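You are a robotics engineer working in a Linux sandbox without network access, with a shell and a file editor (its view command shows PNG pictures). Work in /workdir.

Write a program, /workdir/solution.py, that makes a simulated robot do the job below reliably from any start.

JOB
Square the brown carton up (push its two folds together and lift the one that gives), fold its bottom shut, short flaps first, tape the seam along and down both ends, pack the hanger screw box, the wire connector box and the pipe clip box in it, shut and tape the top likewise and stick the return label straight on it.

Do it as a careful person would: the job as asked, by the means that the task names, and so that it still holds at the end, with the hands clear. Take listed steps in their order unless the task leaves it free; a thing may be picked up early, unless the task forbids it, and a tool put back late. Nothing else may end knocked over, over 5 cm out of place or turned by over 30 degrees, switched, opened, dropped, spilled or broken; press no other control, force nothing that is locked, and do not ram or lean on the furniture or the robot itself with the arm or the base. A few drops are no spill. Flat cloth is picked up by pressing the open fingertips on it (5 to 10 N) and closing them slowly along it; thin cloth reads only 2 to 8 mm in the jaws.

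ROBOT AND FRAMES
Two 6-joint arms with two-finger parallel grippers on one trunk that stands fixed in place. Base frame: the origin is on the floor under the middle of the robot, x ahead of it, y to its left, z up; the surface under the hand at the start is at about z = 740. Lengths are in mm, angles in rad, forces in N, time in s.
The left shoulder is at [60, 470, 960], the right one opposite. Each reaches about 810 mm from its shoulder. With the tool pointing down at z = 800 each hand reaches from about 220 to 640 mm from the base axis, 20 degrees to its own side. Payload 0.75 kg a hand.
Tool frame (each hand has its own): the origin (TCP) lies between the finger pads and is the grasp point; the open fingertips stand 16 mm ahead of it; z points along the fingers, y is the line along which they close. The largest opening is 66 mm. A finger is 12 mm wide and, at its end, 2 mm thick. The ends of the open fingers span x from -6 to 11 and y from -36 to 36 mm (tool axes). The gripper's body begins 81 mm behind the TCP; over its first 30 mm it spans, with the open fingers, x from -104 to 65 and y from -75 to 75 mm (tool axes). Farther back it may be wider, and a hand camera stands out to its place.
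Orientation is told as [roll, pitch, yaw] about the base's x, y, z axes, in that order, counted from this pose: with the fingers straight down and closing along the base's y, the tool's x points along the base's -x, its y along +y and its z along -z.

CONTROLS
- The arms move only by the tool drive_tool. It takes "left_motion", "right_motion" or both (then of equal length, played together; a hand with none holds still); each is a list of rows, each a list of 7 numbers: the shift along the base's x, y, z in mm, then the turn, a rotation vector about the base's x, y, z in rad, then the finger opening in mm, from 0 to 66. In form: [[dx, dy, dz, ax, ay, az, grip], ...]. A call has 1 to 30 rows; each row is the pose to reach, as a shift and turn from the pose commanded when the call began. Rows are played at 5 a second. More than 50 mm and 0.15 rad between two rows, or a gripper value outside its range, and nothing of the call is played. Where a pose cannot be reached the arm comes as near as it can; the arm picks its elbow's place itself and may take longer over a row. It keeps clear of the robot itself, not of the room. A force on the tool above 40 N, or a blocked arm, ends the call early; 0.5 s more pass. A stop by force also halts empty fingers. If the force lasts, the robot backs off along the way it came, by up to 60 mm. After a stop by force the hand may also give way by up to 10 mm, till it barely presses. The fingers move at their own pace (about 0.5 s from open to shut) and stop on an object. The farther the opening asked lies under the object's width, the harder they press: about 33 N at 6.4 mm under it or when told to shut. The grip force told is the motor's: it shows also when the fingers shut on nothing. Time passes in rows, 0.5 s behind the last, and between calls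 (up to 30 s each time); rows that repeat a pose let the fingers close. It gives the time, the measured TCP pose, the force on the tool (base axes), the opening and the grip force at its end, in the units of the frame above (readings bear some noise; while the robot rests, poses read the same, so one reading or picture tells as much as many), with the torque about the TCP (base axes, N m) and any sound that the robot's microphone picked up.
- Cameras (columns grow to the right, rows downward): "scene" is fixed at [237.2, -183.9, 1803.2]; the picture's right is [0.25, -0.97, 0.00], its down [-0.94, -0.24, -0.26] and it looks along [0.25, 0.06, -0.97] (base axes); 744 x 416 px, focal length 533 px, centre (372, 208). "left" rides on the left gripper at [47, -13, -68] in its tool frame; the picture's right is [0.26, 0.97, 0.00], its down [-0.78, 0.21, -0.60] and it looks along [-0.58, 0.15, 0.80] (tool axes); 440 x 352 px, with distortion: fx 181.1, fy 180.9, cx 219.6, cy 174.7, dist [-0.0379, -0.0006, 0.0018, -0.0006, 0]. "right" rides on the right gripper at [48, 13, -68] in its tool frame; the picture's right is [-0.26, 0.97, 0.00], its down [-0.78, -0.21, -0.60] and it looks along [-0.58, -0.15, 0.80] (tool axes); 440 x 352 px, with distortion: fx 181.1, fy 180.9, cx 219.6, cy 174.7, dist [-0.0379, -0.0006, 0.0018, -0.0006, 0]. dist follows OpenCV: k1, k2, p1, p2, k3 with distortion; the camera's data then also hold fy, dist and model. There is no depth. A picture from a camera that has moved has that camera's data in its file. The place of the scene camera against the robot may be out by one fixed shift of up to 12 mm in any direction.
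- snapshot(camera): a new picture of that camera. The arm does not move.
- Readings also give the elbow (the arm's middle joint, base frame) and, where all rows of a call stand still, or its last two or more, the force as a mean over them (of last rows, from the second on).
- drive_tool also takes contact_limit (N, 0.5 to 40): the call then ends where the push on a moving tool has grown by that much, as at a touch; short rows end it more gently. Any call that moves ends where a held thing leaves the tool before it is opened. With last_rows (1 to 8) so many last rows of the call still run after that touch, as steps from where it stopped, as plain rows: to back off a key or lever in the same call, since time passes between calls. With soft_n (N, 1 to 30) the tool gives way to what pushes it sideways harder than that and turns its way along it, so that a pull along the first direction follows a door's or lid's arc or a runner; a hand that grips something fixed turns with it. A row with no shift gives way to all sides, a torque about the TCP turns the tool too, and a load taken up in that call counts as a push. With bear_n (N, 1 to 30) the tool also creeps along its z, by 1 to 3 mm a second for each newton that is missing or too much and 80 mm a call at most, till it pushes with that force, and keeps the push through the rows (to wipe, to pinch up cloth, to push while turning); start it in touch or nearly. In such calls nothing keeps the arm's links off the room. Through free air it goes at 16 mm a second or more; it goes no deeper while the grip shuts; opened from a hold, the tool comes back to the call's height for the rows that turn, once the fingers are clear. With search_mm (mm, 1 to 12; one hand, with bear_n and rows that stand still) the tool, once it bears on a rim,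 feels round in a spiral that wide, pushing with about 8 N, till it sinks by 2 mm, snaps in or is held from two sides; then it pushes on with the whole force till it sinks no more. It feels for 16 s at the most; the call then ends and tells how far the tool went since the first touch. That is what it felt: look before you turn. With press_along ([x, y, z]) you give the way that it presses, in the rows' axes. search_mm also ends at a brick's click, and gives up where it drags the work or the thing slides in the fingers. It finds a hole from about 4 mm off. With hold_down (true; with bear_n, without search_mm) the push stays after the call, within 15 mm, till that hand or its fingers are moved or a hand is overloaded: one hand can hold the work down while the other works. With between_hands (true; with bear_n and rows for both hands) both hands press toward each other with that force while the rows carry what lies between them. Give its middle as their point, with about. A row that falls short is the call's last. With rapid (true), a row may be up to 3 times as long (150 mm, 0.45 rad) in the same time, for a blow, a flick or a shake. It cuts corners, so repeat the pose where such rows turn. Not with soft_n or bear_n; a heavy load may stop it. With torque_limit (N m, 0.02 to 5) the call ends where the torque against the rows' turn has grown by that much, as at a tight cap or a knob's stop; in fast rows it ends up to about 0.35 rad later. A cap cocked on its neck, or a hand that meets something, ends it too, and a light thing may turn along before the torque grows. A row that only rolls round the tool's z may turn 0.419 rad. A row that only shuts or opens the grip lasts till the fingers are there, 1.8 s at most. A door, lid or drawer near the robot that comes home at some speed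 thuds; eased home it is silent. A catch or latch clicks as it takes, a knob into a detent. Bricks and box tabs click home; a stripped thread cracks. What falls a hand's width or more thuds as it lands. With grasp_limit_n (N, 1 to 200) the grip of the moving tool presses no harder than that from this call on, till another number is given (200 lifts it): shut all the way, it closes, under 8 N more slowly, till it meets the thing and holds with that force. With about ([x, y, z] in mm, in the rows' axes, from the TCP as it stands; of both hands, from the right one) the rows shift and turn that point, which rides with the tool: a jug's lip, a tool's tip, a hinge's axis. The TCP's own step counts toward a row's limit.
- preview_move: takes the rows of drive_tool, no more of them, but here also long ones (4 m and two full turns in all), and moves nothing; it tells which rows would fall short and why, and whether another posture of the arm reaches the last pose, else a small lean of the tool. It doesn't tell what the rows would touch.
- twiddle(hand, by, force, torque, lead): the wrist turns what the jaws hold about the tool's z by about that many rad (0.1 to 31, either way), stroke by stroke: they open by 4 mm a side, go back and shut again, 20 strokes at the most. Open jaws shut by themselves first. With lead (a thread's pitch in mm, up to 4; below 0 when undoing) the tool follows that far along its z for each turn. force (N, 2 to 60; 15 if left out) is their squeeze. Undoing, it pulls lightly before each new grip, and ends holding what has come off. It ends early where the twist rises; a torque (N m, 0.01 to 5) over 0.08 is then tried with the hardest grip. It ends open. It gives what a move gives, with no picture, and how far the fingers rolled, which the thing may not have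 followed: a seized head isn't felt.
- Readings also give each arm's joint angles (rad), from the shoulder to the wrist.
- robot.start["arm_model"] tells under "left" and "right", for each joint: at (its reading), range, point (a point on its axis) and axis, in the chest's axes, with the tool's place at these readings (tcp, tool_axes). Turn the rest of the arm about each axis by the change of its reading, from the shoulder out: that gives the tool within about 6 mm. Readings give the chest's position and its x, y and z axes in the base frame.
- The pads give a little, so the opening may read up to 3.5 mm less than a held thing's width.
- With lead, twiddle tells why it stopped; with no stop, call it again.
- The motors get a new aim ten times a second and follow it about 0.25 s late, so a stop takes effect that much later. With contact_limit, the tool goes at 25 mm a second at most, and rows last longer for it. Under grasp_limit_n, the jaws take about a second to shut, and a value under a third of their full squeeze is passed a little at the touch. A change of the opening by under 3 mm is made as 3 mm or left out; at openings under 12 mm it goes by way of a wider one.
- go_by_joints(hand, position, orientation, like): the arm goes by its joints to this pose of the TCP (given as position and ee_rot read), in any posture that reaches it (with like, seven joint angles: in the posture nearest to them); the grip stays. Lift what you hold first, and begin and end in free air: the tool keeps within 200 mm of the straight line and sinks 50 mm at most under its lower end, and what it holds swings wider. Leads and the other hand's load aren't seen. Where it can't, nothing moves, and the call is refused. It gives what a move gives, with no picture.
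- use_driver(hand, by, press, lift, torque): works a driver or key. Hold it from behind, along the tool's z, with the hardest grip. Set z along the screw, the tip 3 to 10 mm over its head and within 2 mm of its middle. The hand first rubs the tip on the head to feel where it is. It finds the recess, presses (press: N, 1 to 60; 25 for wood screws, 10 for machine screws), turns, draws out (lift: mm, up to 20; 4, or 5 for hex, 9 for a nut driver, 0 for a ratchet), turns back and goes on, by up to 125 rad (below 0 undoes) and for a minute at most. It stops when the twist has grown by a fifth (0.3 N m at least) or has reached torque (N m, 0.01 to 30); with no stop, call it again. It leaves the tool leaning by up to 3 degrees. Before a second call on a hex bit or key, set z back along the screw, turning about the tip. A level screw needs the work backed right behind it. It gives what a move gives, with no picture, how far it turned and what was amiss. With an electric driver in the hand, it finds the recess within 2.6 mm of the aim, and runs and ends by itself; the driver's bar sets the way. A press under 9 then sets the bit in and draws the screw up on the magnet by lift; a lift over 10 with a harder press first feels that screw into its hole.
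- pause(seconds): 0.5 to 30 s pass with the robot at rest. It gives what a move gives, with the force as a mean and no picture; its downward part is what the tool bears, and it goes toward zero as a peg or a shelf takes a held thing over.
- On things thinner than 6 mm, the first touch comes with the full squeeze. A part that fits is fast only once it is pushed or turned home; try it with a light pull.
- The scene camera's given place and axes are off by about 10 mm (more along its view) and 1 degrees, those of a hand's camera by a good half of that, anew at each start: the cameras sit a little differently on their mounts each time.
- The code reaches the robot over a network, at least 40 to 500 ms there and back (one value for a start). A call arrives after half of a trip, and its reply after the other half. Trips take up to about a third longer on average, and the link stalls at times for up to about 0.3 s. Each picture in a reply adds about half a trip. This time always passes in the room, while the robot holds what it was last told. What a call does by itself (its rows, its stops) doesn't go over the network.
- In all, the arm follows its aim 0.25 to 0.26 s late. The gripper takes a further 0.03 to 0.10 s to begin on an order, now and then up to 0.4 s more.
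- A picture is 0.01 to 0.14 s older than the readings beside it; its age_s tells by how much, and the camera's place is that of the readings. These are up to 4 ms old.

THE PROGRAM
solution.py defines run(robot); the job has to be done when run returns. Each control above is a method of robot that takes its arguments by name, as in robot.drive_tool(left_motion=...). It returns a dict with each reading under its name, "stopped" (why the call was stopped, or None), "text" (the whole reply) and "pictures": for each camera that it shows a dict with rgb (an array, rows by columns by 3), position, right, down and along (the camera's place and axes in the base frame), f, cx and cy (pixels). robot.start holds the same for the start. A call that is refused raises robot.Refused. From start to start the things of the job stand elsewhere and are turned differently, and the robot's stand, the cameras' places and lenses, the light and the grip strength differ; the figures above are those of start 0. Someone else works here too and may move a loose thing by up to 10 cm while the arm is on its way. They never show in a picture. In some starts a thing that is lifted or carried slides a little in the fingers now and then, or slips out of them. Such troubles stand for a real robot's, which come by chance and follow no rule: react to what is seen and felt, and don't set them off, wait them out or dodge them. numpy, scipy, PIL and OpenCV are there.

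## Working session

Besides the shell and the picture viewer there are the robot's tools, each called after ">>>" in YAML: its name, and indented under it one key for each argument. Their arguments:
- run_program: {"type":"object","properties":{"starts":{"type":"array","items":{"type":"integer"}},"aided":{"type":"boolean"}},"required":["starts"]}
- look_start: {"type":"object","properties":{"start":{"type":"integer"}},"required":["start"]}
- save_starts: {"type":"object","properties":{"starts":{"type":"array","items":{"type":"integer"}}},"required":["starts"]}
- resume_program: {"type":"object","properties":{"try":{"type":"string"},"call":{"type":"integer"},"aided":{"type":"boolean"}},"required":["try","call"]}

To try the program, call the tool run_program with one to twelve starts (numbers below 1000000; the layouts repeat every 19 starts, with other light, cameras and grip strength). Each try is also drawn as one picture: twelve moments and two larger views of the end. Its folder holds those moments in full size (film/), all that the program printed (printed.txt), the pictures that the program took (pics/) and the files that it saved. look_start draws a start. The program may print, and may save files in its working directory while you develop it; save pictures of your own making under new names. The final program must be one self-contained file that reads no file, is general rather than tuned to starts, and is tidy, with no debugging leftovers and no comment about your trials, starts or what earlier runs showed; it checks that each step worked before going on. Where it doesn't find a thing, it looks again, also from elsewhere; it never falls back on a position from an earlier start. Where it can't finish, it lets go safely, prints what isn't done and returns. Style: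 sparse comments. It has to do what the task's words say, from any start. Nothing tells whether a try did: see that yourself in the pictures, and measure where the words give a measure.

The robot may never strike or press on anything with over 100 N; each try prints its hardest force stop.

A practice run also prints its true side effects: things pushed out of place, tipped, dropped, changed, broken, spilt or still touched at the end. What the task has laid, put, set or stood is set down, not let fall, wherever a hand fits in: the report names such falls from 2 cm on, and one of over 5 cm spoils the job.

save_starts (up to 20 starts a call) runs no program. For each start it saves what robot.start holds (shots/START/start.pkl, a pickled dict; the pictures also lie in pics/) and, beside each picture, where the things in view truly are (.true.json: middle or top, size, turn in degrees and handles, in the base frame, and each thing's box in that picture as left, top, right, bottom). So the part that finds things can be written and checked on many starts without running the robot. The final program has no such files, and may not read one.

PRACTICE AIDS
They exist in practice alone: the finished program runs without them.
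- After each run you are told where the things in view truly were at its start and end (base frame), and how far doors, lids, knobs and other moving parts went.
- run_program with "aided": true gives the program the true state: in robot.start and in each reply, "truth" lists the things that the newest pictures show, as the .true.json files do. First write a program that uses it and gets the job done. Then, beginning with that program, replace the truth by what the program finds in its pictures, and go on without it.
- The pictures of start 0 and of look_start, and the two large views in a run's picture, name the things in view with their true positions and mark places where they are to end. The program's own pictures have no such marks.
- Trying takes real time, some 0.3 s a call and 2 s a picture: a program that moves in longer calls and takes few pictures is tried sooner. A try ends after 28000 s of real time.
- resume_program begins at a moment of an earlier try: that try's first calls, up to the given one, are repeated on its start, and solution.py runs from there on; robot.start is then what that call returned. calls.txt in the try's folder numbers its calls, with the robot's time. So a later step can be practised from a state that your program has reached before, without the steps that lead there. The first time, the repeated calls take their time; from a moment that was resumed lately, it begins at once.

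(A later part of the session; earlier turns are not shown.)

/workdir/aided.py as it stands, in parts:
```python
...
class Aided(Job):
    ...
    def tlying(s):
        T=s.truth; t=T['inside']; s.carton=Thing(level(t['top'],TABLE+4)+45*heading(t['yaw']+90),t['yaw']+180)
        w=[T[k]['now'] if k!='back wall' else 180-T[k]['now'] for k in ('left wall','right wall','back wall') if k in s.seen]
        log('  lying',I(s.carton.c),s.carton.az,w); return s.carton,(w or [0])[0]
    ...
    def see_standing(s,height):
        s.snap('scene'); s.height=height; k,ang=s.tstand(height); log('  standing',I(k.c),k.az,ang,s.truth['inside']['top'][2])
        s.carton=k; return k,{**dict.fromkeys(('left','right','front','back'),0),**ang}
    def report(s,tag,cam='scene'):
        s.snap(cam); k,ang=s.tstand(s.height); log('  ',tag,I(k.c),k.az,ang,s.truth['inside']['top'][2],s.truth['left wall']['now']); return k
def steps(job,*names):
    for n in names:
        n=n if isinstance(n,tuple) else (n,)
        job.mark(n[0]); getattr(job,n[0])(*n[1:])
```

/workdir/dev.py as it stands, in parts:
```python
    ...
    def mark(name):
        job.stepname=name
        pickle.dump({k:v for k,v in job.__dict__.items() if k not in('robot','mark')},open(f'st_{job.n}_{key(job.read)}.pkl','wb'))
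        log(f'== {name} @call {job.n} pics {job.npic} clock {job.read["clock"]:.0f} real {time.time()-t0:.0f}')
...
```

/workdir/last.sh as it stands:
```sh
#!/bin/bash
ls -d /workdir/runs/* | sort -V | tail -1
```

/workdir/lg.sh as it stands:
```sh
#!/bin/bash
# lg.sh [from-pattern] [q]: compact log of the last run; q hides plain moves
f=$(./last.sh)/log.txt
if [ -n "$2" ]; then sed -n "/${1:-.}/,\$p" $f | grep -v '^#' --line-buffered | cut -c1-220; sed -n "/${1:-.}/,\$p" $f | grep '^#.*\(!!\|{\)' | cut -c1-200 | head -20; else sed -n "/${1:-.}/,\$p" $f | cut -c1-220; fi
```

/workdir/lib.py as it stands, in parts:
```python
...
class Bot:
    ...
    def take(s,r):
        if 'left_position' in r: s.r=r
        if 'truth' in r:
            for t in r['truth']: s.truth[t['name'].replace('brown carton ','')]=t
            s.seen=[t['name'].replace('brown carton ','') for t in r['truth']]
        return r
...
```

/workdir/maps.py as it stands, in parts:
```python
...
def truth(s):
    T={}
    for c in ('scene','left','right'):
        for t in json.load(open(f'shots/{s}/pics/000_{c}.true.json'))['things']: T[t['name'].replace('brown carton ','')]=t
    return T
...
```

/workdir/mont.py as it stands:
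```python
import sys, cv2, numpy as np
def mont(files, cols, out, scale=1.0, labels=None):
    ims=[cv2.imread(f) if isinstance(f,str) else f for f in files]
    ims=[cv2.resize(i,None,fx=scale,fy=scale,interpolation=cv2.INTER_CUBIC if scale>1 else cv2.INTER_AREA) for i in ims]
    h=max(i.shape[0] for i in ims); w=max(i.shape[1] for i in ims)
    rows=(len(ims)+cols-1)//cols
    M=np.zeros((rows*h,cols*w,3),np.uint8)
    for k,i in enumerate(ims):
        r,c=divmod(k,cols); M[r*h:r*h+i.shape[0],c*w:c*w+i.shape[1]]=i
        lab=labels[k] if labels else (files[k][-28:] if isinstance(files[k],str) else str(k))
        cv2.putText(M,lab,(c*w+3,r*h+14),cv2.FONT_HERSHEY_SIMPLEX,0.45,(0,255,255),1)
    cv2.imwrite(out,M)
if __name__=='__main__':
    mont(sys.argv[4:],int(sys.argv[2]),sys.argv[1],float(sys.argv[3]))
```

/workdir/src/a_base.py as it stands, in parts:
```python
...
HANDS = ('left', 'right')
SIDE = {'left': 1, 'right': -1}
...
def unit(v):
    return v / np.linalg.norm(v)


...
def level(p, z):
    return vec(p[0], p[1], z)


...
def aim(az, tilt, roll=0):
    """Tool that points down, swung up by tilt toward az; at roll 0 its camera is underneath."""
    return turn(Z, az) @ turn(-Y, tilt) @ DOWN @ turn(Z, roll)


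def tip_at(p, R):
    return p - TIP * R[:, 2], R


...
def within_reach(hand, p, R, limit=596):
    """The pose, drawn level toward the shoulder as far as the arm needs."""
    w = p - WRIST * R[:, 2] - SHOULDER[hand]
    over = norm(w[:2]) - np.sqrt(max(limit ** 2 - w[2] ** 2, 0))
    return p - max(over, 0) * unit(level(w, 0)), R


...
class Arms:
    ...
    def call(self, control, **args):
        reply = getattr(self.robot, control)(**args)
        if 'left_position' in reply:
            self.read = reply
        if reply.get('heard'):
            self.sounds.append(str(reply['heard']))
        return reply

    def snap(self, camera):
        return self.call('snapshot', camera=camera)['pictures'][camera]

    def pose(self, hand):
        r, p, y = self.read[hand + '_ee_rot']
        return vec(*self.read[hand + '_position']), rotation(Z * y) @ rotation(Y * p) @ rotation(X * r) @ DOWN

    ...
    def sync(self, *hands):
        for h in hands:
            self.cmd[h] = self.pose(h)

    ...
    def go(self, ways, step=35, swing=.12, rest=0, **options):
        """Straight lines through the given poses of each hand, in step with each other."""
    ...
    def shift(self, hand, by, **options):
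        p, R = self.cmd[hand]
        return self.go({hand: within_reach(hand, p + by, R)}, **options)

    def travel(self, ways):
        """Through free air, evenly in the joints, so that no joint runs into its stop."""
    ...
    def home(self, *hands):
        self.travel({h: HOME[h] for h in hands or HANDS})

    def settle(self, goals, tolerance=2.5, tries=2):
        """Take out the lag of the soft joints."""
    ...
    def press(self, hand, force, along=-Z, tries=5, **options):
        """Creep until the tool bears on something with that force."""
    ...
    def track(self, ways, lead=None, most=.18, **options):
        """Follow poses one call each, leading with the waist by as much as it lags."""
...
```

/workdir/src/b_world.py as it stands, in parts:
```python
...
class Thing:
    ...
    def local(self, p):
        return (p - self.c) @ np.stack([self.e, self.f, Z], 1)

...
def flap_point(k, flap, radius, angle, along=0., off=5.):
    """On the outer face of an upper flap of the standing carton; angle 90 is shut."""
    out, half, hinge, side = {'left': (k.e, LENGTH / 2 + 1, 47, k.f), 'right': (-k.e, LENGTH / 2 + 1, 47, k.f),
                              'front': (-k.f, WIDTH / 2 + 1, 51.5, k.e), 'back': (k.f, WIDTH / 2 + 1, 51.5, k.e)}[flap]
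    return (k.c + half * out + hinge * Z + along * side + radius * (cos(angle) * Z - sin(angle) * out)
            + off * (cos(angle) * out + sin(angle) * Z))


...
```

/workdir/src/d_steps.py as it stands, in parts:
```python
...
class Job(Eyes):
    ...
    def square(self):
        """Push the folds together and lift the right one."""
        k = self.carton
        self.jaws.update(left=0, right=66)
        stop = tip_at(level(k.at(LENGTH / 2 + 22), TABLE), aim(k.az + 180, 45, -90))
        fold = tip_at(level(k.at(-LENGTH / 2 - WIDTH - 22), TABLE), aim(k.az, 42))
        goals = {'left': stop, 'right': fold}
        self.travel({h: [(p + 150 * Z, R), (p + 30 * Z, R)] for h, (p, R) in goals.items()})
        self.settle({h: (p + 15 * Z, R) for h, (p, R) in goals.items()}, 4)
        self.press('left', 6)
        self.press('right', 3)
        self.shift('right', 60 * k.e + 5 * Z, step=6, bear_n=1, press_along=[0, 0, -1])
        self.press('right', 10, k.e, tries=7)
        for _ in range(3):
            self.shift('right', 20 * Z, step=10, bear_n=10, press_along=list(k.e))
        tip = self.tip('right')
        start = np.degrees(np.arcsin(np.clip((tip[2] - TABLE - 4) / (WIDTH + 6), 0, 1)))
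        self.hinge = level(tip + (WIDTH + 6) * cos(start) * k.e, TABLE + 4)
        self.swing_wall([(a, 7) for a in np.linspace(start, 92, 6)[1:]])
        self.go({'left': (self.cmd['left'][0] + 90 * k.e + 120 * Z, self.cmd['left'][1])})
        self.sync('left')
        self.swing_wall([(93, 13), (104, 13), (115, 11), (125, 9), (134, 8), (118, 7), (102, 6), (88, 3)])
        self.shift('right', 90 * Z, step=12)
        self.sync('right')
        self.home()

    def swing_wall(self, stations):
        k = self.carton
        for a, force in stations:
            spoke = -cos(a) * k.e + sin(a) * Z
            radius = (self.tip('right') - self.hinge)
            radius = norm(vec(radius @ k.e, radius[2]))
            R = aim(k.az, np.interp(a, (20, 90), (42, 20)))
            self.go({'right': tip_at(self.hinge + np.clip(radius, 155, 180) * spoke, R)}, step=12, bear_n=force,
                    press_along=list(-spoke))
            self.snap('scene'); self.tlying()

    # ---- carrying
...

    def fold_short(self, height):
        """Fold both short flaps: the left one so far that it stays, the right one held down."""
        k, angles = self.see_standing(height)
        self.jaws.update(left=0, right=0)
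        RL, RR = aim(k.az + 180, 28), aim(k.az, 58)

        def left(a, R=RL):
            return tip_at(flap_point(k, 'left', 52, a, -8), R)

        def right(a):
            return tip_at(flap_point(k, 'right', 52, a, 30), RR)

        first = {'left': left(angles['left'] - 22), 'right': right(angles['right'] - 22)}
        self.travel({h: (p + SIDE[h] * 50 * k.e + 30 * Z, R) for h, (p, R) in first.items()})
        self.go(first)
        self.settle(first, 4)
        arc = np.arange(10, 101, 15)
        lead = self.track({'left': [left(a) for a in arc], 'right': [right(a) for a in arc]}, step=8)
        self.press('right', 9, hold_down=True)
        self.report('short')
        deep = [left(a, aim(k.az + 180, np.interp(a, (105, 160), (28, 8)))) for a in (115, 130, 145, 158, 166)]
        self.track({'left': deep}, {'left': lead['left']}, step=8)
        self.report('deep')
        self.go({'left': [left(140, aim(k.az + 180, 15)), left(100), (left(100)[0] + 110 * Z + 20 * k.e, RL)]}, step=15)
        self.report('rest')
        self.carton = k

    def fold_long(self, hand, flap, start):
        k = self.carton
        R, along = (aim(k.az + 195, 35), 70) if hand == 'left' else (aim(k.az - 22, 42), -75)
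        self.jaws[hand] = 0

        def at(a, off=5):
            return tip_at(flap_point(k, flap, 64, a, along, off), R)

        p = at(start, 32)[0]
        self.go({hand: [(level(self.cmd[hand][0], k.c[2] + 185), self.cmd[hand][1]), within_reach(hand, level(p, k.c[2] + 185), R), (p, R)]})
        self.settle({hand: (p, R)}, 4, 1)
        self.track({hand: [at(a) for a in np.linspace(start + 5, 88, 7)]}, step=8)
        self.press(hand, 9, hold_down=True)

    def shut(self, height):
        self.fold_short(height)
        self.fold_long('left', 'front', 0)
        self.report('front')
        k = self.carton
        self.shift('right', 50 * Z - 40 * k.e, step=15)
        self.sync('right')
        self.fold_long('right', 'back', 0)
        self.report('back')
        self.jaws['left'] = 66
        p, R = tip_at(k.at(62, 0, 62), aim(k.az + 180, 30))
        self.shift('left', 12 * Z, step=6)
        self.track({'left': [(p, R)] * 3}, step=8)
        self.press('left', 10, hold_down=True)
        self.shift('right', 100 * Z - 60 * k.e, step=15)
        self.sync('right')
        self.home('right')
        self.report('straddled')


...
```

```bash
cd /workdir; python3 - <<'EOF'
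s=open('src/d_steps.py').read()
s=s.replace("\n            self.snap('scene'); self.tlying()","")
s=s.replace("""        self.swing_wall([(93, 13), (104, 13), (115, 11), (125, 9), (134, 8), (118, 7), (102, 6), (88, 3)])
""","""        self.swing_wall([(93, 13), (106, 13), (117, 11), (127, 9), (134, 8)])
        self.wait(4)
        self.swing_wall([(118, 7), (102, 6), (87, 3)])
""")
i=s.index("    def fold_short("); j=s.index("    def fold_long(")
s=s[:i]+'''    def fold_short(self, height, right_end):
        """Fold both short flaps in against each other and hold them until the creases take."""
        k, angles = self.see_standing(height)
        self.jaws.update(left=66, right=66)

        def at(h, a):
            R = aim(k.az + 90 + 90 * SIDE[h], np.interp(a, (95, 135), (30, 21)))
            return tip_at(flap_point(k, h, np.interp(a, (60, 135), (55, 42)), a, off=4), R)

        first = {h: at(h, angles[h] - 25) for h in HANDS}
        self.travel({h: (p + SIDE[h] * 45 * k.e + 30 * Z, R) for h, (p, R) in first.items()})
        self.go(first)
        self.settle(first, 4)
        arc = (10, 28, 46, 64, 82, 100, 120, 138, 140)
        self.track({'left': [at('left', a) for a in arc], 'right': [at('right', min(a, right_end)) for a in arc]}, step=8)
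        self.report('deep')
        self.wait(9)
        self.go({h: [at(h, 95), at(h, 70), (at(h, 70)[0] + 70 * Z + SIDE[h] * 50 * k.e, at(h, 70)[1])] for h in HANDS}, step=14)
        self.sync(*HANDS)
        self.home()

    def hold_right_flap(self, height):
        k, angles = self.see_standing(height)
        self.jaws['right'] = 0
        p, R = tip_at(flap_point(k, 'right', 45, 92, 30), aim(k.az, 58))
        self.travel({'right': (p + 60 * Z - 45 * k.e, R)})
        self.go({'right': (p + 38 * Z, R)})
        self.settle({'right': (p + 30 * Z, R)}, 4)
        self.shift('right', -30 * Z, step=8)
        self.press('right', 9, hold_down=True)

'''+s[j:]
s=s.replace("""        self.fold_short(height)
""","""        self.fold_short(height, 140 if height == ON_FLAPS else 98)
        self.mark('long')
        self.shut_long(height)

    def shut_long(self, height):
        self.hold_right_flap(height)
        self.report('held')
""")
s=s.replace("""        self.go({hand: [(level(self.cmd[hand][0], k.c[2] + 185), self.cmd[hand][1]), within_reach(hand, level(p, k.c[2] + 185), R), (p, R)]})
""","""        self.travel({hand: (p + SIDE[hand] * 110 * k.e + 20 * Z, R)})
        self.go({hand: (p, R)})
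""")
open('src/d_steps.py','w').write(s)
s=open('src/a_base.py').read()
s=s.replace("""    def pose(self, hand):""","""    def wait(self, seconds):
        self.call('pause', seconds=seconds)

    def pose(self, hand):""")
open('src/a_base.py','w').write(s)
s=open('aided.py').read()
s=s.replace("log('  standing',I(k.c),k.az,ang,s.truth['inside']['top'][2])","log('  standing',I(k.c),k.az,ang,s.truth['inside']['top'][2],s.shear())").replace("s.truth['left wall']['now']); return k","s.shear()); return k")
s=s.replace("def steps(","    def shear(s): T=s.truth; return [T[k]['now'] if k!='back wall' else 180-T[k]['now'] for k in ('left wall','right wall','back wall') if k in s.seen][:1]\ndef steps(")
open('aided.py','w').write(s)
EOF
cat > cfg.py <<'EOF'
exec(open('/workdir/aided.py').read())
def main(job):
    steps(job,'square','stand_up',('shut',ON_FLAPS))
EOF
```

```text
(no output)
```

>>> resume_program:
  try: "043_start5"
  call: 50
  aided: true

```text
start 5: the program ran to its end; ended at 298 s after 110 calls; force stops 0; side effects: rt carton left top is still touched; rt carton left bottom is still touched; rt carton front bottom is still touched; picture: runs/048_start5/film.png
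truly, at the start (base frame, mm): hanger screw box middle [398.0, 162.0, 760.0], turned 84.0 degrees; brown carton inside top [475.0, -165.0, 828.0], turned -90.0 degrees; wire connector box middle [503.0, 227.0, 760.0], turned -74.0 degrees; pipe clip box middle [512.0, 92.0, 758.0], turned 139.0 degrees; return label middle [620.0, 80.0, 815.0], turned -90.0 degrees; brown carton left bottom flap middle [430.0, -130.0, 749.0], turned to 0.0 degrees (shut 90.0, open 0.0); brown carton front bottom flap middle [426.0, -165.0, 742.0], turned to 0.0 degrees (shut 90.0, open 0.0); brown carton left wall middle [520.0, -130.0, 749.0], turned to 2.0 degrees (shut 90.0, open 0.0); brown carton back bottom flap middle [426.0, -335.0, 752.0], turned to 0.0 degrees (shut 90.0, open 0.0); brown carton back wall middle [520.0, -335.0, 752.0], turned to 178.0 degrees (shut 90.0, open 0.0); brown carton left top flap middle [610.0, -130.0, 749.0], turned to 0.0 degrees (shut 90.0, open 0.0); brown carton front top flap middle [614.0, -165.0, 742.0], turned to 0.0 degrees (shut 90.0, open 0.0); label feeder middle [646.0, 80.0, 777.0], turned -90.0 degrees; brown carton back top flap middle [614.0, -335.0, 752.0], turned to 0.0 degrees (shut 90.0, open 0.0)
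truly, at the end (base frame, mm): brown carton middle [415.0, -179.0, 876.0], turned -60.0 degrees; hanger screw box middle [407.0, 331.0, 760.0], turned 180.0 degrees; brown carton inside top [489.0, -136.0, 922.0], turned -60.0 degrees; wire connector box middle [503.0, 227.0, 760.0], turned -74.0 degrees; pipe clip box middle [543.0, 345.0, 758.0], turned 179.0 degrees; return label middle [620.0, 80.0, 815.0], turned -90.0 degrees; brown carton left top flap middle [433.0, -33.0, 788.0], turned to 1.4 degrees (shut 90.0, open 0.0); brown carton left wall middle [431.0, -33.0, 878.0], turned to 87.8 degrees (shut 90.0, open 0.0); brown carton front top flap middle [419.0, -177.0, 783.0], turned to 3.6 degrees (shut 90.0, open 0.0); brown carton left bottom flap middle [449.0, -70.0, 937.0], turned to 73.6 degrees (shut 90.0, open 0.0); brown carton back top flap middle [570.0, -97.0, 786.0], turned to 0.6 degrees (shut 90.0, open 0.0); brown carton front bottom flap middle [407.0, -183.0, 969.0], turned to -9.8 degrees (shut 90.0, open 0.0); brown carton back wall middle [568.0, -98.0, 879.0], turned to 92.2 degrees (shut 90.0, open 0.0); brown carton right bottom flap middle [532.0, -206.0, 929.0], turned to 83.6 degrees (shut 90.0, open 0.0); brown carton right top flap middle [554.0, -243.0, 788.0], turned to -0.2 degrees (shut 90.0, open 0.0); brown carton back bottom flap middle [568.0, -98.0, 973.0], turned to -1.4 degrees (shut 90.0, open 0.0)
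truly, parts that move: brown carton left bottom flap turns from 90 (shut) to 0 (open) degrees: 0 at the start, 0 to 73.6 on the way, 73.6 at the end; brown carton front bottom flap turns from 90 (shut) to 0 (open) degrees: 0 at the start, -18.1 to 0 on the way, -9.8 at the end; brown carton left wall turns from 90 (shut) to 0 (open) degrees: 2 at the start, 2 to 135 on the way, 87.8 at the end; brown carton back bottom flap turns from 90 (shut) to 0 (open) degrees: 0 at the start, -1.8 to 0 on the way, -1.4 at the end; brown carton back wall turns from 90 (shut) to 0 (open) degrees: 178 at the start, 45 to 178 on the way, 92.2 at the end; brown carton left top flap turns from 90 (shut) to 0 (open) degrees: 0 at the start, 0 to 2.9 on the way, 1.4 at the end; brown carton front top flap turns from 90 (shut) to 0 (open) degrees: 0 at the start, -4.5 to 3.6 on the way, 3.6 at the end; brown carton back top flap turns from 90 (shut) to 0 (open) degrees: 0 at the start, 0 to 9.1 on the way, 0.6 at the end
```

```bash
cd /workdir; ./lg.sh . q | head -4; ./lg.sh '== shut' | cut -c1-150
```

```text
== square @call 50 pics 7 clock 84 real 0
== stand_up @call 80 pics 7 clock 141 real 53
  lying (388,-79,744) 86.0 [90.5, 90.5]
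span 253.2
== shut @call 94 pics 8 clock 176 real 90
  standing (429,-143,875) 117.0 {'right': -0.0, 'front': 0.0, 'back': 0.0} 921.0 [88.1]
#96 L(336,35,1022) lag(2,1,-8) F(-4,5,-1) g66 R(522,-326,1011) lag(-2,4,3) F(-16,-2,-4) g66
#97 L(357,-2,990) lag(1,-2,-6) F(-7,11,-2) g66 R(503,-284,973) lag(-3,2,11) F(19,3,1) g66
#98 L(361,-8,977) lag(-1,1,0) F(7,-11,1) g66 R(501,-284,984) lag(-4,4,11) F(18,3,2) g66
#99 L(358,-6,981) lag(-1,3,4) F(8,-13,-0) g66 R(500,-282,984) lag(-5,4,11) F(20,4,1) g66
#100 L(374,-30,996) lag(-1,-3,-5) F(-9,15,-3) g66 R(492,-264,981) lag(-7,11,10) F(8,-0,-1) g66
#101 L(380,-45,994) lag(-2,-4,-8) F(-11,17,-2) g66 R(487,-253,977) lag(-15,25,9) F(14,-3,1) g66
#102 L(380,-61,987) lag(5,-2,-10) F(-13,22,1) g66 R(484,-245,968) lag(-28,43,9) F(25,-6,2) g66
#103 L(384,-69,979) lag(10,0,-16) F(-2,2,-0) g66 R(487,-248,961) lag(-48,72,2) F(-8,-4,-2) g66 !!stopped in row 5 (right hand): the arm was blocked (h
   deep (429,-111,875) 136.0 {'left': 49.7, 'right': 4.1, 'front': -18.0, 'back': -1.4} 921.0 [72.5]
#106 L(369,-30,1022) lag(0,4,6) F(9,-15,2) g66 R(486,-253,1023) lag(2,-6,5) F(-10,-3,-5) g66
#107 L(292,470,1107) lag(-2,-0,-17) F(7,-0,4) g66 R(295,-469,1100) lag(-5,-1,-10) F(8,1,4) g66
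== long @call 107 pics 10 clock 206 real 123
  standing (424,-106,875) 134.0 {'left': 29.5, 'right': 1.4, 'front': -9.2} 921.0 [79.0]
#109 R(499,-188,1017) lag(2,-4,-23) F(-19,-5,11) g0
#110 R(501,-151,985) lag(7,2,-13) F(-9,-2,4) g0 {'right hand out of reach, approached as far as the arm can': 'row 2 (row 2: the arm is stretched; sho
#111 R(505,-154,956) lag(-3,2,8) F(5,4,0) g0
#112 R(504,-156,962) lag(-6,6,9) F(4,2,0) g0
#113 R(500,-155,929) lag(-4,4,13) F(23,9,-0) g0
#114 R(503,-157,909) lag(-6,7,33) F(15,4,9) g0 bear9
#115 R(502,-156,899) lag(-6,5,10) F(9,2,10) g0 bear9
#116 R(503,-156,898) lag(-6,5,1) F(2,0,12) g0 bear9
   held (491,-117,875) 128.0 {'left': 29.4, 'right': 133.4, 'front': -9.2, 'back': -1.5} 921.0 [87.7]
#118 L(203,-46,1034) lag(4,-8,-10) F(-2,13,-3) g0
#119 L(282,-129,1014) lag(1,-4,-10) F(-5,21,-5) g0
#120 L(281,-134,1004) lag(2,-3,-11) F(-5,20,-4) g0
#121 L(304,-110,998) lag(2,-0,5) F(6,-24,3) g0
#122 L(317,-98,997) lag(2,-0,5) F(7,-23,3) g0
#123 L(328,-88,992) lag(1,-1,4) F(6,-21,2) g0
#124 L(335,-78,983) lag(2,-2,4) F(7,-19,2) g0
#125 L(340,-73,973) lag(4,-0,3) F(6,-18,0) g0
#126 L(345,-68,960) lag(7,0,2) F(5,-18,-0) g0
#127 L(350,-63,950) lag(7,-0,-4) F(4,-13,1) g0
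#128 L(352,-62,926) lag(4,-2,21) F(0,-2,5) g0 bear9
#129 L(353,-60,888) lag(4,-3,38) F(1,-2,4) g0 bear9
#130 L(354,-65,879) lag(3,2,9) F(-2,-0,11) g0 bear9
#131 L(354,-65,878) lag(3,2,0) F(-1,1,12) g0 bear9
   front (499,-117,875) 125.0 {'left': 29.3, 'right': 137.6, 'front': -9.3, 'back': -1.5} 921.0 [90.7]
#133 R(508,-186,920) lag(-1,2,28) F(-4,0,-5) g0
#134 R(551,-197,1023) lag(-5,3,-1) F(-7,-3,-4) g0
#135 R(552,-187,1025) lag(13,99,-23) F(-2,-1,-1) g0 {'right hand out of reach, approached as far as the arm can': 'row 1 (row 1: the arm is stretched;
#136 R(547,-160,1012) lag(-1,-2,7) F(22,8,1) g0
#137 R(532,-114,999) lag(-0,-0,4) F(12,4,2) g0
#138 R(532,-121,991) lag(-1,-2,10) F(27,11,3) g0
#139 R(522,-130,987) lag(-1,-2,8) F(24,10,3) g0
#140 R(511,-139,980) lag(0,-2,6) F(22,9,2) g0
#141 R(503,-147,969) lag(1,-1,6) F(22,9,1) g0
#142 R(499,-152,957) lag(1,-1,3) F(20,9,1) g0
#143 R(495,-155,943) lag(2,-1,3) F(19,7,0) g0
#144 R(495,-153,927) lag(2,-3,19) F(6,3,7) g0 bear9
#145 R(496,-153,912) lag(2,-3,16) F(6,2,9) g0 bear9
#146 R(496,-152,906) lag(1,-3,6) F(8,3,12) g0 bear9
#147 R(496,-153,906) lag(1,-3,0) F(6,3,12) g0 bear9
   back (494,-132,875) 120.0 {'left': 29.3, 'right': 102.6, 'front': -15.0, 'back': -1.4} 921.0 [87.7]
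#149 L(346,-67,876) lag(11,3,15) F(-2,1,5) g66
#150 L(371,-49,912) lag(4,-7,39) F(1,-3,-6) g66
#151 L(371,-49,913) lag(4,-7,38) F(0,0,-5) g66
#152 L(371,-49,914) lag(4,-6,37) F(-0,-1,-6) g66
#153 L(372,-52,894) lag(3,-3,57) F(1,-1,5) g66 bear10
#154 L(372,-52,851) lag(3,-3,43) F(0,-1,5) g66 bear10
#155 L(377,-52,825) lag(-1,-4,26) F(1,1,8) g66 bear10
#156 L(379,-53,814) lag(-4,-3,12) F(1,1,10) g66 bear10
#157 L(380,-53,809) lag(-5,-3,5) F(-2,5,12) g66 bear10
#158 R(536,-200,991) lag(2,1,14) F(-19,-4,-3) g0
#159 R(295,-466,1097) lag(-5,-4,-7) F(7,1,4) g0
   straddled (489,-136,875) 120.0 {'left': 73.2, 'right': 83.6, 'front': -9.8, 'back': -1.4} 922.0 [87.8]
== end @call 160 pics 15 clock 298 real 219
```

```bash
cd /workdir; cat > lk.py <<'EOF'
import sys,glob,cv2,os
from mont import mont
# lk.py cols scale filter [run] [crop x0,y0,x1,y1]; hand pictures are turned upright
runs=sorted(glob.glob('/workdir/runs/*'),key=lambda s:int(os.path.basename(s).split('_')[0]))
run=runs[-1] if len(sys.argv)<5 or sys.argv[4]=='-' else glob.glob(f'/workdir/runs/{sys.argv[4]}*')[0]
fs=sorted(glob.glob(run+'/p/*.png')); flt=sys.argv[3] if len(sys.argv)>3 else ''
if flt.startswith('film'): fs=sorted(glob.glob(run+'/film/*.png')); flt=flt[4:]
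if ':' in flt:
    c,sl=flt.split('/') if '/' in flt else ('',flt)
    fs=[f for f in fs if c in os.path.basename(f)][slice(*[int(x) if x else None for x in sl.split(':')])]
else: fs=[f for f in fs if any(k in os.path.basename(f) for k in flt.split(','))]
ims=[cv2.imread(f) for f in fs]
ims=[i[::-1,::-1].copy() if 'left' in f or 'right' in f else i for i,f in zip(ims,fs)]
if len(sys.argv)>5: a,b,c,d=map(int,sys.argv[5].split(',')); ims=[i[b:d,a:c] if i.shape[1]>500 else i for i in ims]
mont(ims,int(sys.argv[1]),'/workdir/v/a.png',float(sys.argv[2]),[os.path.basename(f) for f in fs]); print(run,len(fs))
EOF
python3 lk.py 2 1.5 scene/1:5 - 200,90,620,416
```

```text
/workdir/runs/048_start5 4
```

View /workdir/v/a.png

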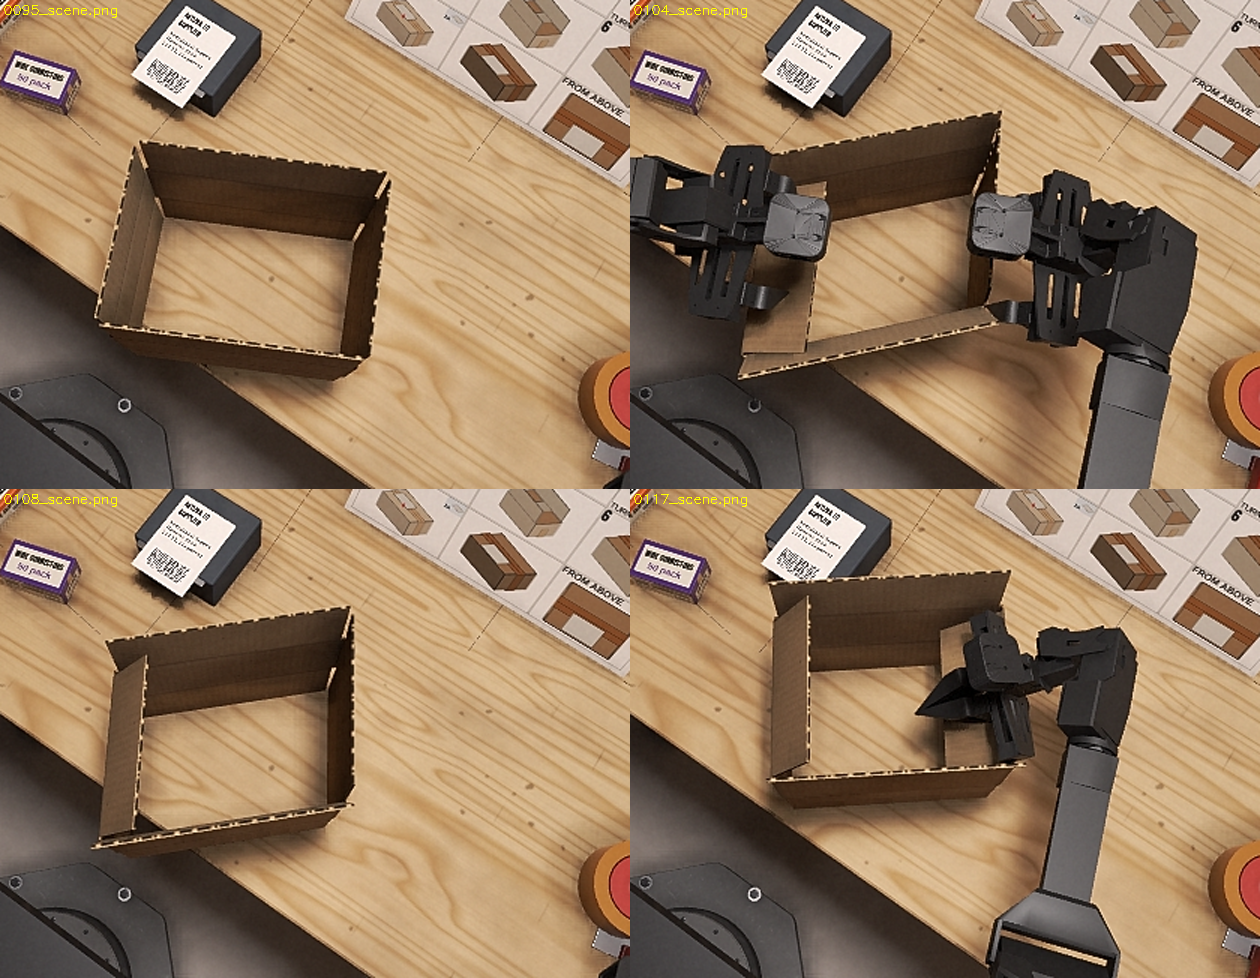

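```bash
cd /workdir; for r in 026 027 028 029 030; do echo $r; grep -v '^$' runs/${r}_start5/log.txt | sed 's/ e \[[^]]*\]//; s/  */ /g' | cut -c1-120 | head -${N:-22}; done 2>/dev/null | awk '/^030/{f=1} f' | head -40; echo; grep -v '^$' runs/026_start5/log.txt | sed 's/ e \[[^]]*\]//; s/  */ /g' | cut -c1-120 | head -24
```

```text
030
 seen ['left wall', 'right wall', 'back wall']
#87 L p [407 127 971] lag [ 9 16 16] F [ 8 -5 -6] g 66.0 0
#87 R p [ 393 -306 1010] lag [ -1 -12 0] F [-1 1 -6] g 66.0 0
#88 jump L p [402 73 974] lag [ 2 -3 22] F [ 1 0 -4] g 66.0 0
#89 jump R p [ 372 -256 981] lag [ 4 3 15] F [ 1 0 -5] g 66.0 0
 95 -> 97.7 96.1 92.1
 20 -> 51.4 49.7 88.9
 95 -> 101.4 98.1 88.6
 20 -> 54.8 53.0 87.9
 95 -> 101.5 98.2 88.5
 95 -> 107.5 101.7 88.5
 20 -> 64.3 60.7 87.9
 20 -> 64.3 60.7 87.9
#100 L p [380 -20 922] lag [4 2 0] F [ 1 -4 5] g 66.0 0
#100 R p [ 380 -164 924] lag [ 0 -1 -2] F [2 2 8] g 66.0 0
 110 -> 117.8 110.8 87.6
#101 L p [403 -2 901] lag [-19 -12 4] F [10 -3 7] g 66.0 0
#101 R p [ 395 -190 904] lag [-15 21 2] F [ 4 -12 5] g 66.0 0
 130 -> 160.5 150.0 87.2
#102 L p [394 2 889] lag [-9 -6 6] F [ 12 -11 7] g 66.0 0
#102 R p [ 384 -185 894] lag [-6 6 1] F [6 2 6] g 66.0 0
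 145 -> 160.0 156.8 87.2

 seen ['left wall', 'right wall', 'back wall']
#87 R p [ 397 -349 1030] lag [ -2 -10 1] F [-1 1 -6] g 66.0 0
#88 jump R p [ 377 -637 987] lag [ 3 -3 13] F [ 0 0 -4] g 66.0 0
#89 R p [ 378 -638 987] lag [ 2 -2 13] F [ 4 -2 -4] g 50.0 0
#91 R p [ 440 -628 813] lag [ 8 -2 4] F [-9 4 2] g 50.0 0
#92 R p [ 449 -632 816] lag [ 7 -1 6] F [-9 4 2] g 50.0 0
#93 R p [ 454 -634 770] lag [1 2 2] F [ 2 -1 4] g 50.0 0
#94 R p [ 455 -634 769] lag [1 1 2] F [ 2 -2 7] g 21.6 33
#95 R p [ 517 -618 1055] lag [ 0 0 12] F [-17 6 -12] g 21.6 33
 gun foot 793.0 c [-34. 20. 103.] h [-9. 1. 14.] in [388.0, -96.0, 919.0] -95.0
#96 R p [ 517 -619 1056] lag [ 0 1 12] F [-15 5 -10] g 21.8 11
 gun foot 789.0 c [ -6. 21. 111.] h [-9. 2. 17.] in [388.0, -96.0, 919.0] -95.0
#97 R p [ 517 -619 1056] lag [ 0 1 11] F [-18 6 -12] g 21.6 32
 gun foot 789.0 c [ -6. 21. 111.] h [-9. 1. 17.] in [388.0, -96.0, 919.0] -95.0
#98 R p [ 368 -407 1083] lag [3 1 8] F [-10 1 -10] g 21.6 32
 gun foot 807.0 c [-10. 16. 110.] h [-8. 0. 17.] in [388.0, -96.0, 919.0] -95.0
#100 R p [ 371 -358 1084] lag [3 2 8] F [-8 -2 -9] g 21.6 32
 gun foot 807.0 c [-11. 18. 110.] h [-7. 1. 17.] in [388.0, -96.0, 919.0] -95.0
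 ('le', [400.0, 29.0, 875.0]) ('ba', [476.0, -95.0, 877.0]) ('br', [303.0, -88.0, 872.0]) ax [-0.03, 0.0, 1.0]
#101 R p [ 374 -326 1082] lag [3 4 9] F [-9 -4 -9] g 21.6 32
 gun foot 806.0 c [-10. 20. 110.] h [-8. 1. 16.] in [390.0, -75.0, 919.0] -95.0
 ('le', [402.0, 41.0, 874.0]) ('ba', [477.0, -93.0, 876.0]) ('br', [305.0, -67.0, 872.0]) ax [-0.02, 0.0, 1.0]
#103 R p [ 377 -325 1122] lag [1 3 9] F [-11 -3 -12] g 21.6 32
 gun foot 845.0 c [-10. 19. 110.] h [-7. 2. 17.] in [390.0, -73.0, 919.0] -95.0
```

```bash
cd /workdir; cat >> aided.py <<'EOF'
CAMT={'left':(vec(47,-13,-68),np.array([[.26,.97,0],[-.78,.21,-.6],[-.58,.15,.8]]).T),'right':(vec(48,13,-68),np.array([[-.26,.97,0],[-.78,-.21,-.6],[-.58,-.15,.8]]).T)}
def campose(h,eye,at,up=Z):
    o,C=CAMT[h]; u,_,vt=np.linalg.svd(C); C=u@vt
    z=unit(at-eye); y=unit(up-z*(up@z)); R=np.stack([np.cross(y,z),y,z],1)@C.T
    return eye-R@o,R
EOF
cat > cfg.py <<'EOF'
exec(open('/workdir/aided.py').read())
def main(job):
    s=job; k,a=s.see_standing(ON_FLAPS)
    for n in s.seen:
        if 'flap' in n or 'wall' in n: t=s.truth[n]; log(n,I(k.local(vec(*t['centre']))),I(k.local(vec(*t['pivot']))),t['now'])
    def at(h,a,r=60): return tip_at(flap_point(k,h,r,a,off=4),aim(k.az+90+90*SIDE[h],27))
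    first={h:at(h,-25) for h in HANDS}
    s.travel({h: (p + SIDE[h] * 45 * k.e + 30 * Z, R) for h, (p, R) in first.items()}); s.go(first); s.settle(first,4)
    lead=None
    for a in (0,8,16,24,32,40):
        lead=s.track({h:[at(h,a)] for h in HANDS},lead,step=5); log([I(k.local(s.tip(h))) for h in HANDS]); s.report(a)
        if a in (0,24): s.snap('left'); s.snap('right')
EOF
```

```text
(no output)
```

>>> resume_program:
  try: "048_start5"
  call: 94
  aided: true

```text
start 5: the program ran to its end; ended at 194 s after 21 calls; force stops 0; side effects: rt carton left bottom is still touched; rt carton right bottom is still touched; picture: runs/049_start5/film.png
truly, at the start (base frame, mm): hanger screw box middle [398.0, 162.0, 760.0], turned 84.0 degrees; brown carton inside top [475.0, -165.0, 828.0], turned -90.0 degrees; wire connector box middle [503.0, 227.0, 760.0], turned -74.0 degrees; pipe clip box middle [512.0, 92.0, 758.0], turned 139.0 degrees; return label middle [620.0, 80.0, 815.0], turned -90.0 degrees; brown carton left bottom flap middle [430.0, -130.0, 749.0], turned to 0.0 degrees (shut 90.0, open 0.0); brown carton front bottom flap middle [426.0, -165.0, 742.0], turned to 0.0 degrees (shut 90.0, open 0.0); brown carton left wall middle [520.0, -130.0, 749.0], turned to 2.0 degrees (shut 90.0, open 0.0); brown carton back bottom flap middle [426.0, -335.0, 752.0], turned to 0.0 degrees (shut 90.0, open 0.0); brown carton back wall middle [520.0, -335.0, 752.0], turned to 178.0 degrees (shut 90.0, open 0.0); brown carton left top flap middle [610.0, -130.0, 749.0], turned to 0.0 degrees (shut 90.0, open 0.0); brown carton front top flap middle [614.0, -165.0, 742.0], turned to 0.0 degrees (shut 90.0, open 0.0);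 label feeder middle [646.0, 80.0, 777.0], turned -90.0 degrees; brown carton back top flap middle [614.0, -335.0, 752.0], turned to 0.0 degrees (shut 90.0, open 0.0)
truly, at the end (base frame, mm): brown carton middle [352.0, -187.0, 876.0], turned -60.0 degrees; hanger screw box middle [407.0, 331.0, 760.0], turned 180.0 degrees; brown carton inside top [427.0, -143.0, 921.0], turned -60.0 degrees; wire connector box middle [503.0, 227.0, 760.0], turned -74.0 degrees; pipe clip box middle [543.0, 345.0, 758.0], turned 179.0 degrees; return label middle [620.0, 80.0, 815.0], turned -90.0 degrees; brown carton right bottom flap middle [474.0, -223.0, 953.0], turned to 46.5 degrees (shut 90.0, open 0.0); brown carton left bottom flap middle [379.0, -62.0, 957.0], turned to 37.9 degrees (shut 90.0, open 0.0); brown carton right wall middle [489.0, -250.0, 876.0], turned to 88.8 degrees (shut 90.0, open 0.0); brown carton left wall middle [366.0, -39.0, 876.0], turned to 88.8 degrees (shut 90.0, open 0.0); brown carton back bottom flap middle [503.0, -102.0, 970.0], turned to 0.0 degrees (shut 90.0, open 0.0); brown carton front bottom flap middle [352.0, -187.0, 970.0], turned to 0.0 degrees (shut 90.0, open 0.0); brown carton back wall middle [503.0, -102.0, 876.0], turned to 91.2 degrees (shut 90.0, open 0.0); brown carton right top flap middle [489.0, -250.0, 787.0], turned to 0.2 degrees (shut 90.0, open 0.0); brown carton left top flap middle [367.0, -40.0, 787.0], turned to 1.4 degrees (shut 90.0, open 0.0); brown carton front top flap middle [352.0, -187.0, 783.0], turned to 0.9 degrees (shut 90.0, open 0.0)
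truly, parts that move: brown carton left bottom flap turns from 90 (shut) to 0 (open) degrees: 0 at the start, 0 to 37.9 on the way, 37.9 at the end; brown carton front bottom flap turns from 90 (shut) to 0 (open) degrees: 0 at the start, 0 to 0 on the way, 0 at the end; brown carton left wall turns from 90 (shut) to 0 (open) degrees: 2 at the start, 2 to 135 on the way, 88.8 at the end; brown carton back bottom flap turns from 90 (shut) to 0 (open) degrees: 0 at the start, 0 to 0 on the way, 0 at the end; brown carton back wall turns from 90 (shut) to 0 (open) degrees: 178 at the start, 45 to 178 on the way, 91.2 at the end; brown carton left top flap turns from 90 (shut) to 0 (open) degrees: 0 at the start, 0 to 2.9 on the way, 1.4 at the end; brown carton front top flap turns from 90 (shut) to 0 (open) degrees: 0 at the start, 0 to 1.9 on the way, 0.9 at the end; brown carton back top flap turns from 90 (shut) to 0 (open) degrees: 0 at the start, 0 to 0.1 on the way, 0.1 at the end
```

```bash
cd /workdir; ./lg.sh . | cut -c1-150; python3 lk.py 2 1.3 left,right
```

```text
  standing (429,-143,875) 117.0 {'right': -0.0, 'front': 0.0, 'back': 0.0} 921.0 [88.1]
right bottom flap (-125,0,91) (-125,0,48) -0.0
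front bottom flap (-1,-87,95) (-1,-87,52) 0.0
right wall (-125,0,1) (-121,-85,1) 88.1
right top flap (-125,0,-88) (-125,0,-45) 0.2
front top flap (-0,-85,-92) (-1,-87,-49) 1.3
back bottom flap (-6,87,95) (-6,87,52) 0.0
#96 L(336,37,1027) lag(1,0,-8) F(-6,7,-2) g66 R(521,-328,1016) lag(-0,4,3) F(-16,-2,-4) g66
#97 L(356,-1,995) lag(1,-2,-6) F(-7,11,-2) g66 R(504,-285,978) lag(-4,2,11) F(19,4,2) g66
#98 L(360,-7,980) lag(-1,2,2) F(8,-12,1) g66 R(501,-285,989) lag(-4,3,11) F(18,4,2) g66
#99 L(358,-3,987) lag(-1,2,4) F(9,-13,2) g66 R(500,-282,989) lag(-4,3,11) F(13,2,-0) g66
#100 L(369,-24,1002) lag(-0,-1,-6) F(-4,8,-2) g66 R(491,-266,991) lag(-2,5,6) F(-8,-3,-4) g66
['(127,1,113)', '(-130,-1,101)']
   0 (429,-144,875) 117.0 {'left': 0.1, 'right': -0.0, 'front': 0.0, 'back': 0.0} 921.0 [88.1]
#104 L(373,-30,1002) lag(-1,-3,-5) F(-10,15,-4) g66 R(489,-260,991) lag(-6,11,6) F(3,-1,0) g66
['(119,1,112)', '(-125,-1,101)']
   8 (428,-145,875) 119.0 {'left': 5.6, 'right': 4.5, 'front': 0.0, 'back': 0.0} 921.0 [88.1]
#106 L(375,-38,1001) lag(-1,-3,-6) F(-12,17,-4) g66 R(488,-253,988) lag(-12,18,7) F(17,-0,3) g66
['(112,-0,112)', '(-118,2,98)']
   16 (428,-145,875) 120.0 {'left': 12.5, 'right': 11.3, 'front': 0.0, 'back': 0.0} 921.0 [88.1]
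#108 L(380,-45,1000) lag(-2,-4,-7) F(-11,18,-3) g66 R(484,-244,986) lag(-16,22,7) F(18,-0,4) g66
['(103,0,110)', '(-107,3,96)']
   24 (428,-144,875) 120.0 {'left': 20.8, 'right': 21.9, 'front': 0.0, 'back': 0.0} 921.0 [88.1]
#112 L(383,-53,996) lag(-2,-3,-7) F(-12,19,-4) g66 R(477,-232,980) lag(-17,23,9) F(18,1,3) g66
['(95,0,106)', '(-94,2,91)']
   32 (427,-144,875) 120.0 {'left': 30.5, 'right': 35.3, 'front': 0.0, 'back': 0.0} 921.0 [88.7]
#114 L(386,-58,992) lag(-2,-4,-7) F(-12,20,-4) g66 R(473,-225,975) lag(-17,23,9) F(19,1,3) g66
['(89,0,102)', '(-86,2,86)']
   40 (427,-143,875) 120.0 {'left': 37.8, 'right': 46.2, 'front': 0.0, 'back': 0.0} 921.0 [88.8]
== end @call 115 pics 19 clock 193 real 19
/workdir/runs/049_start5 4
```

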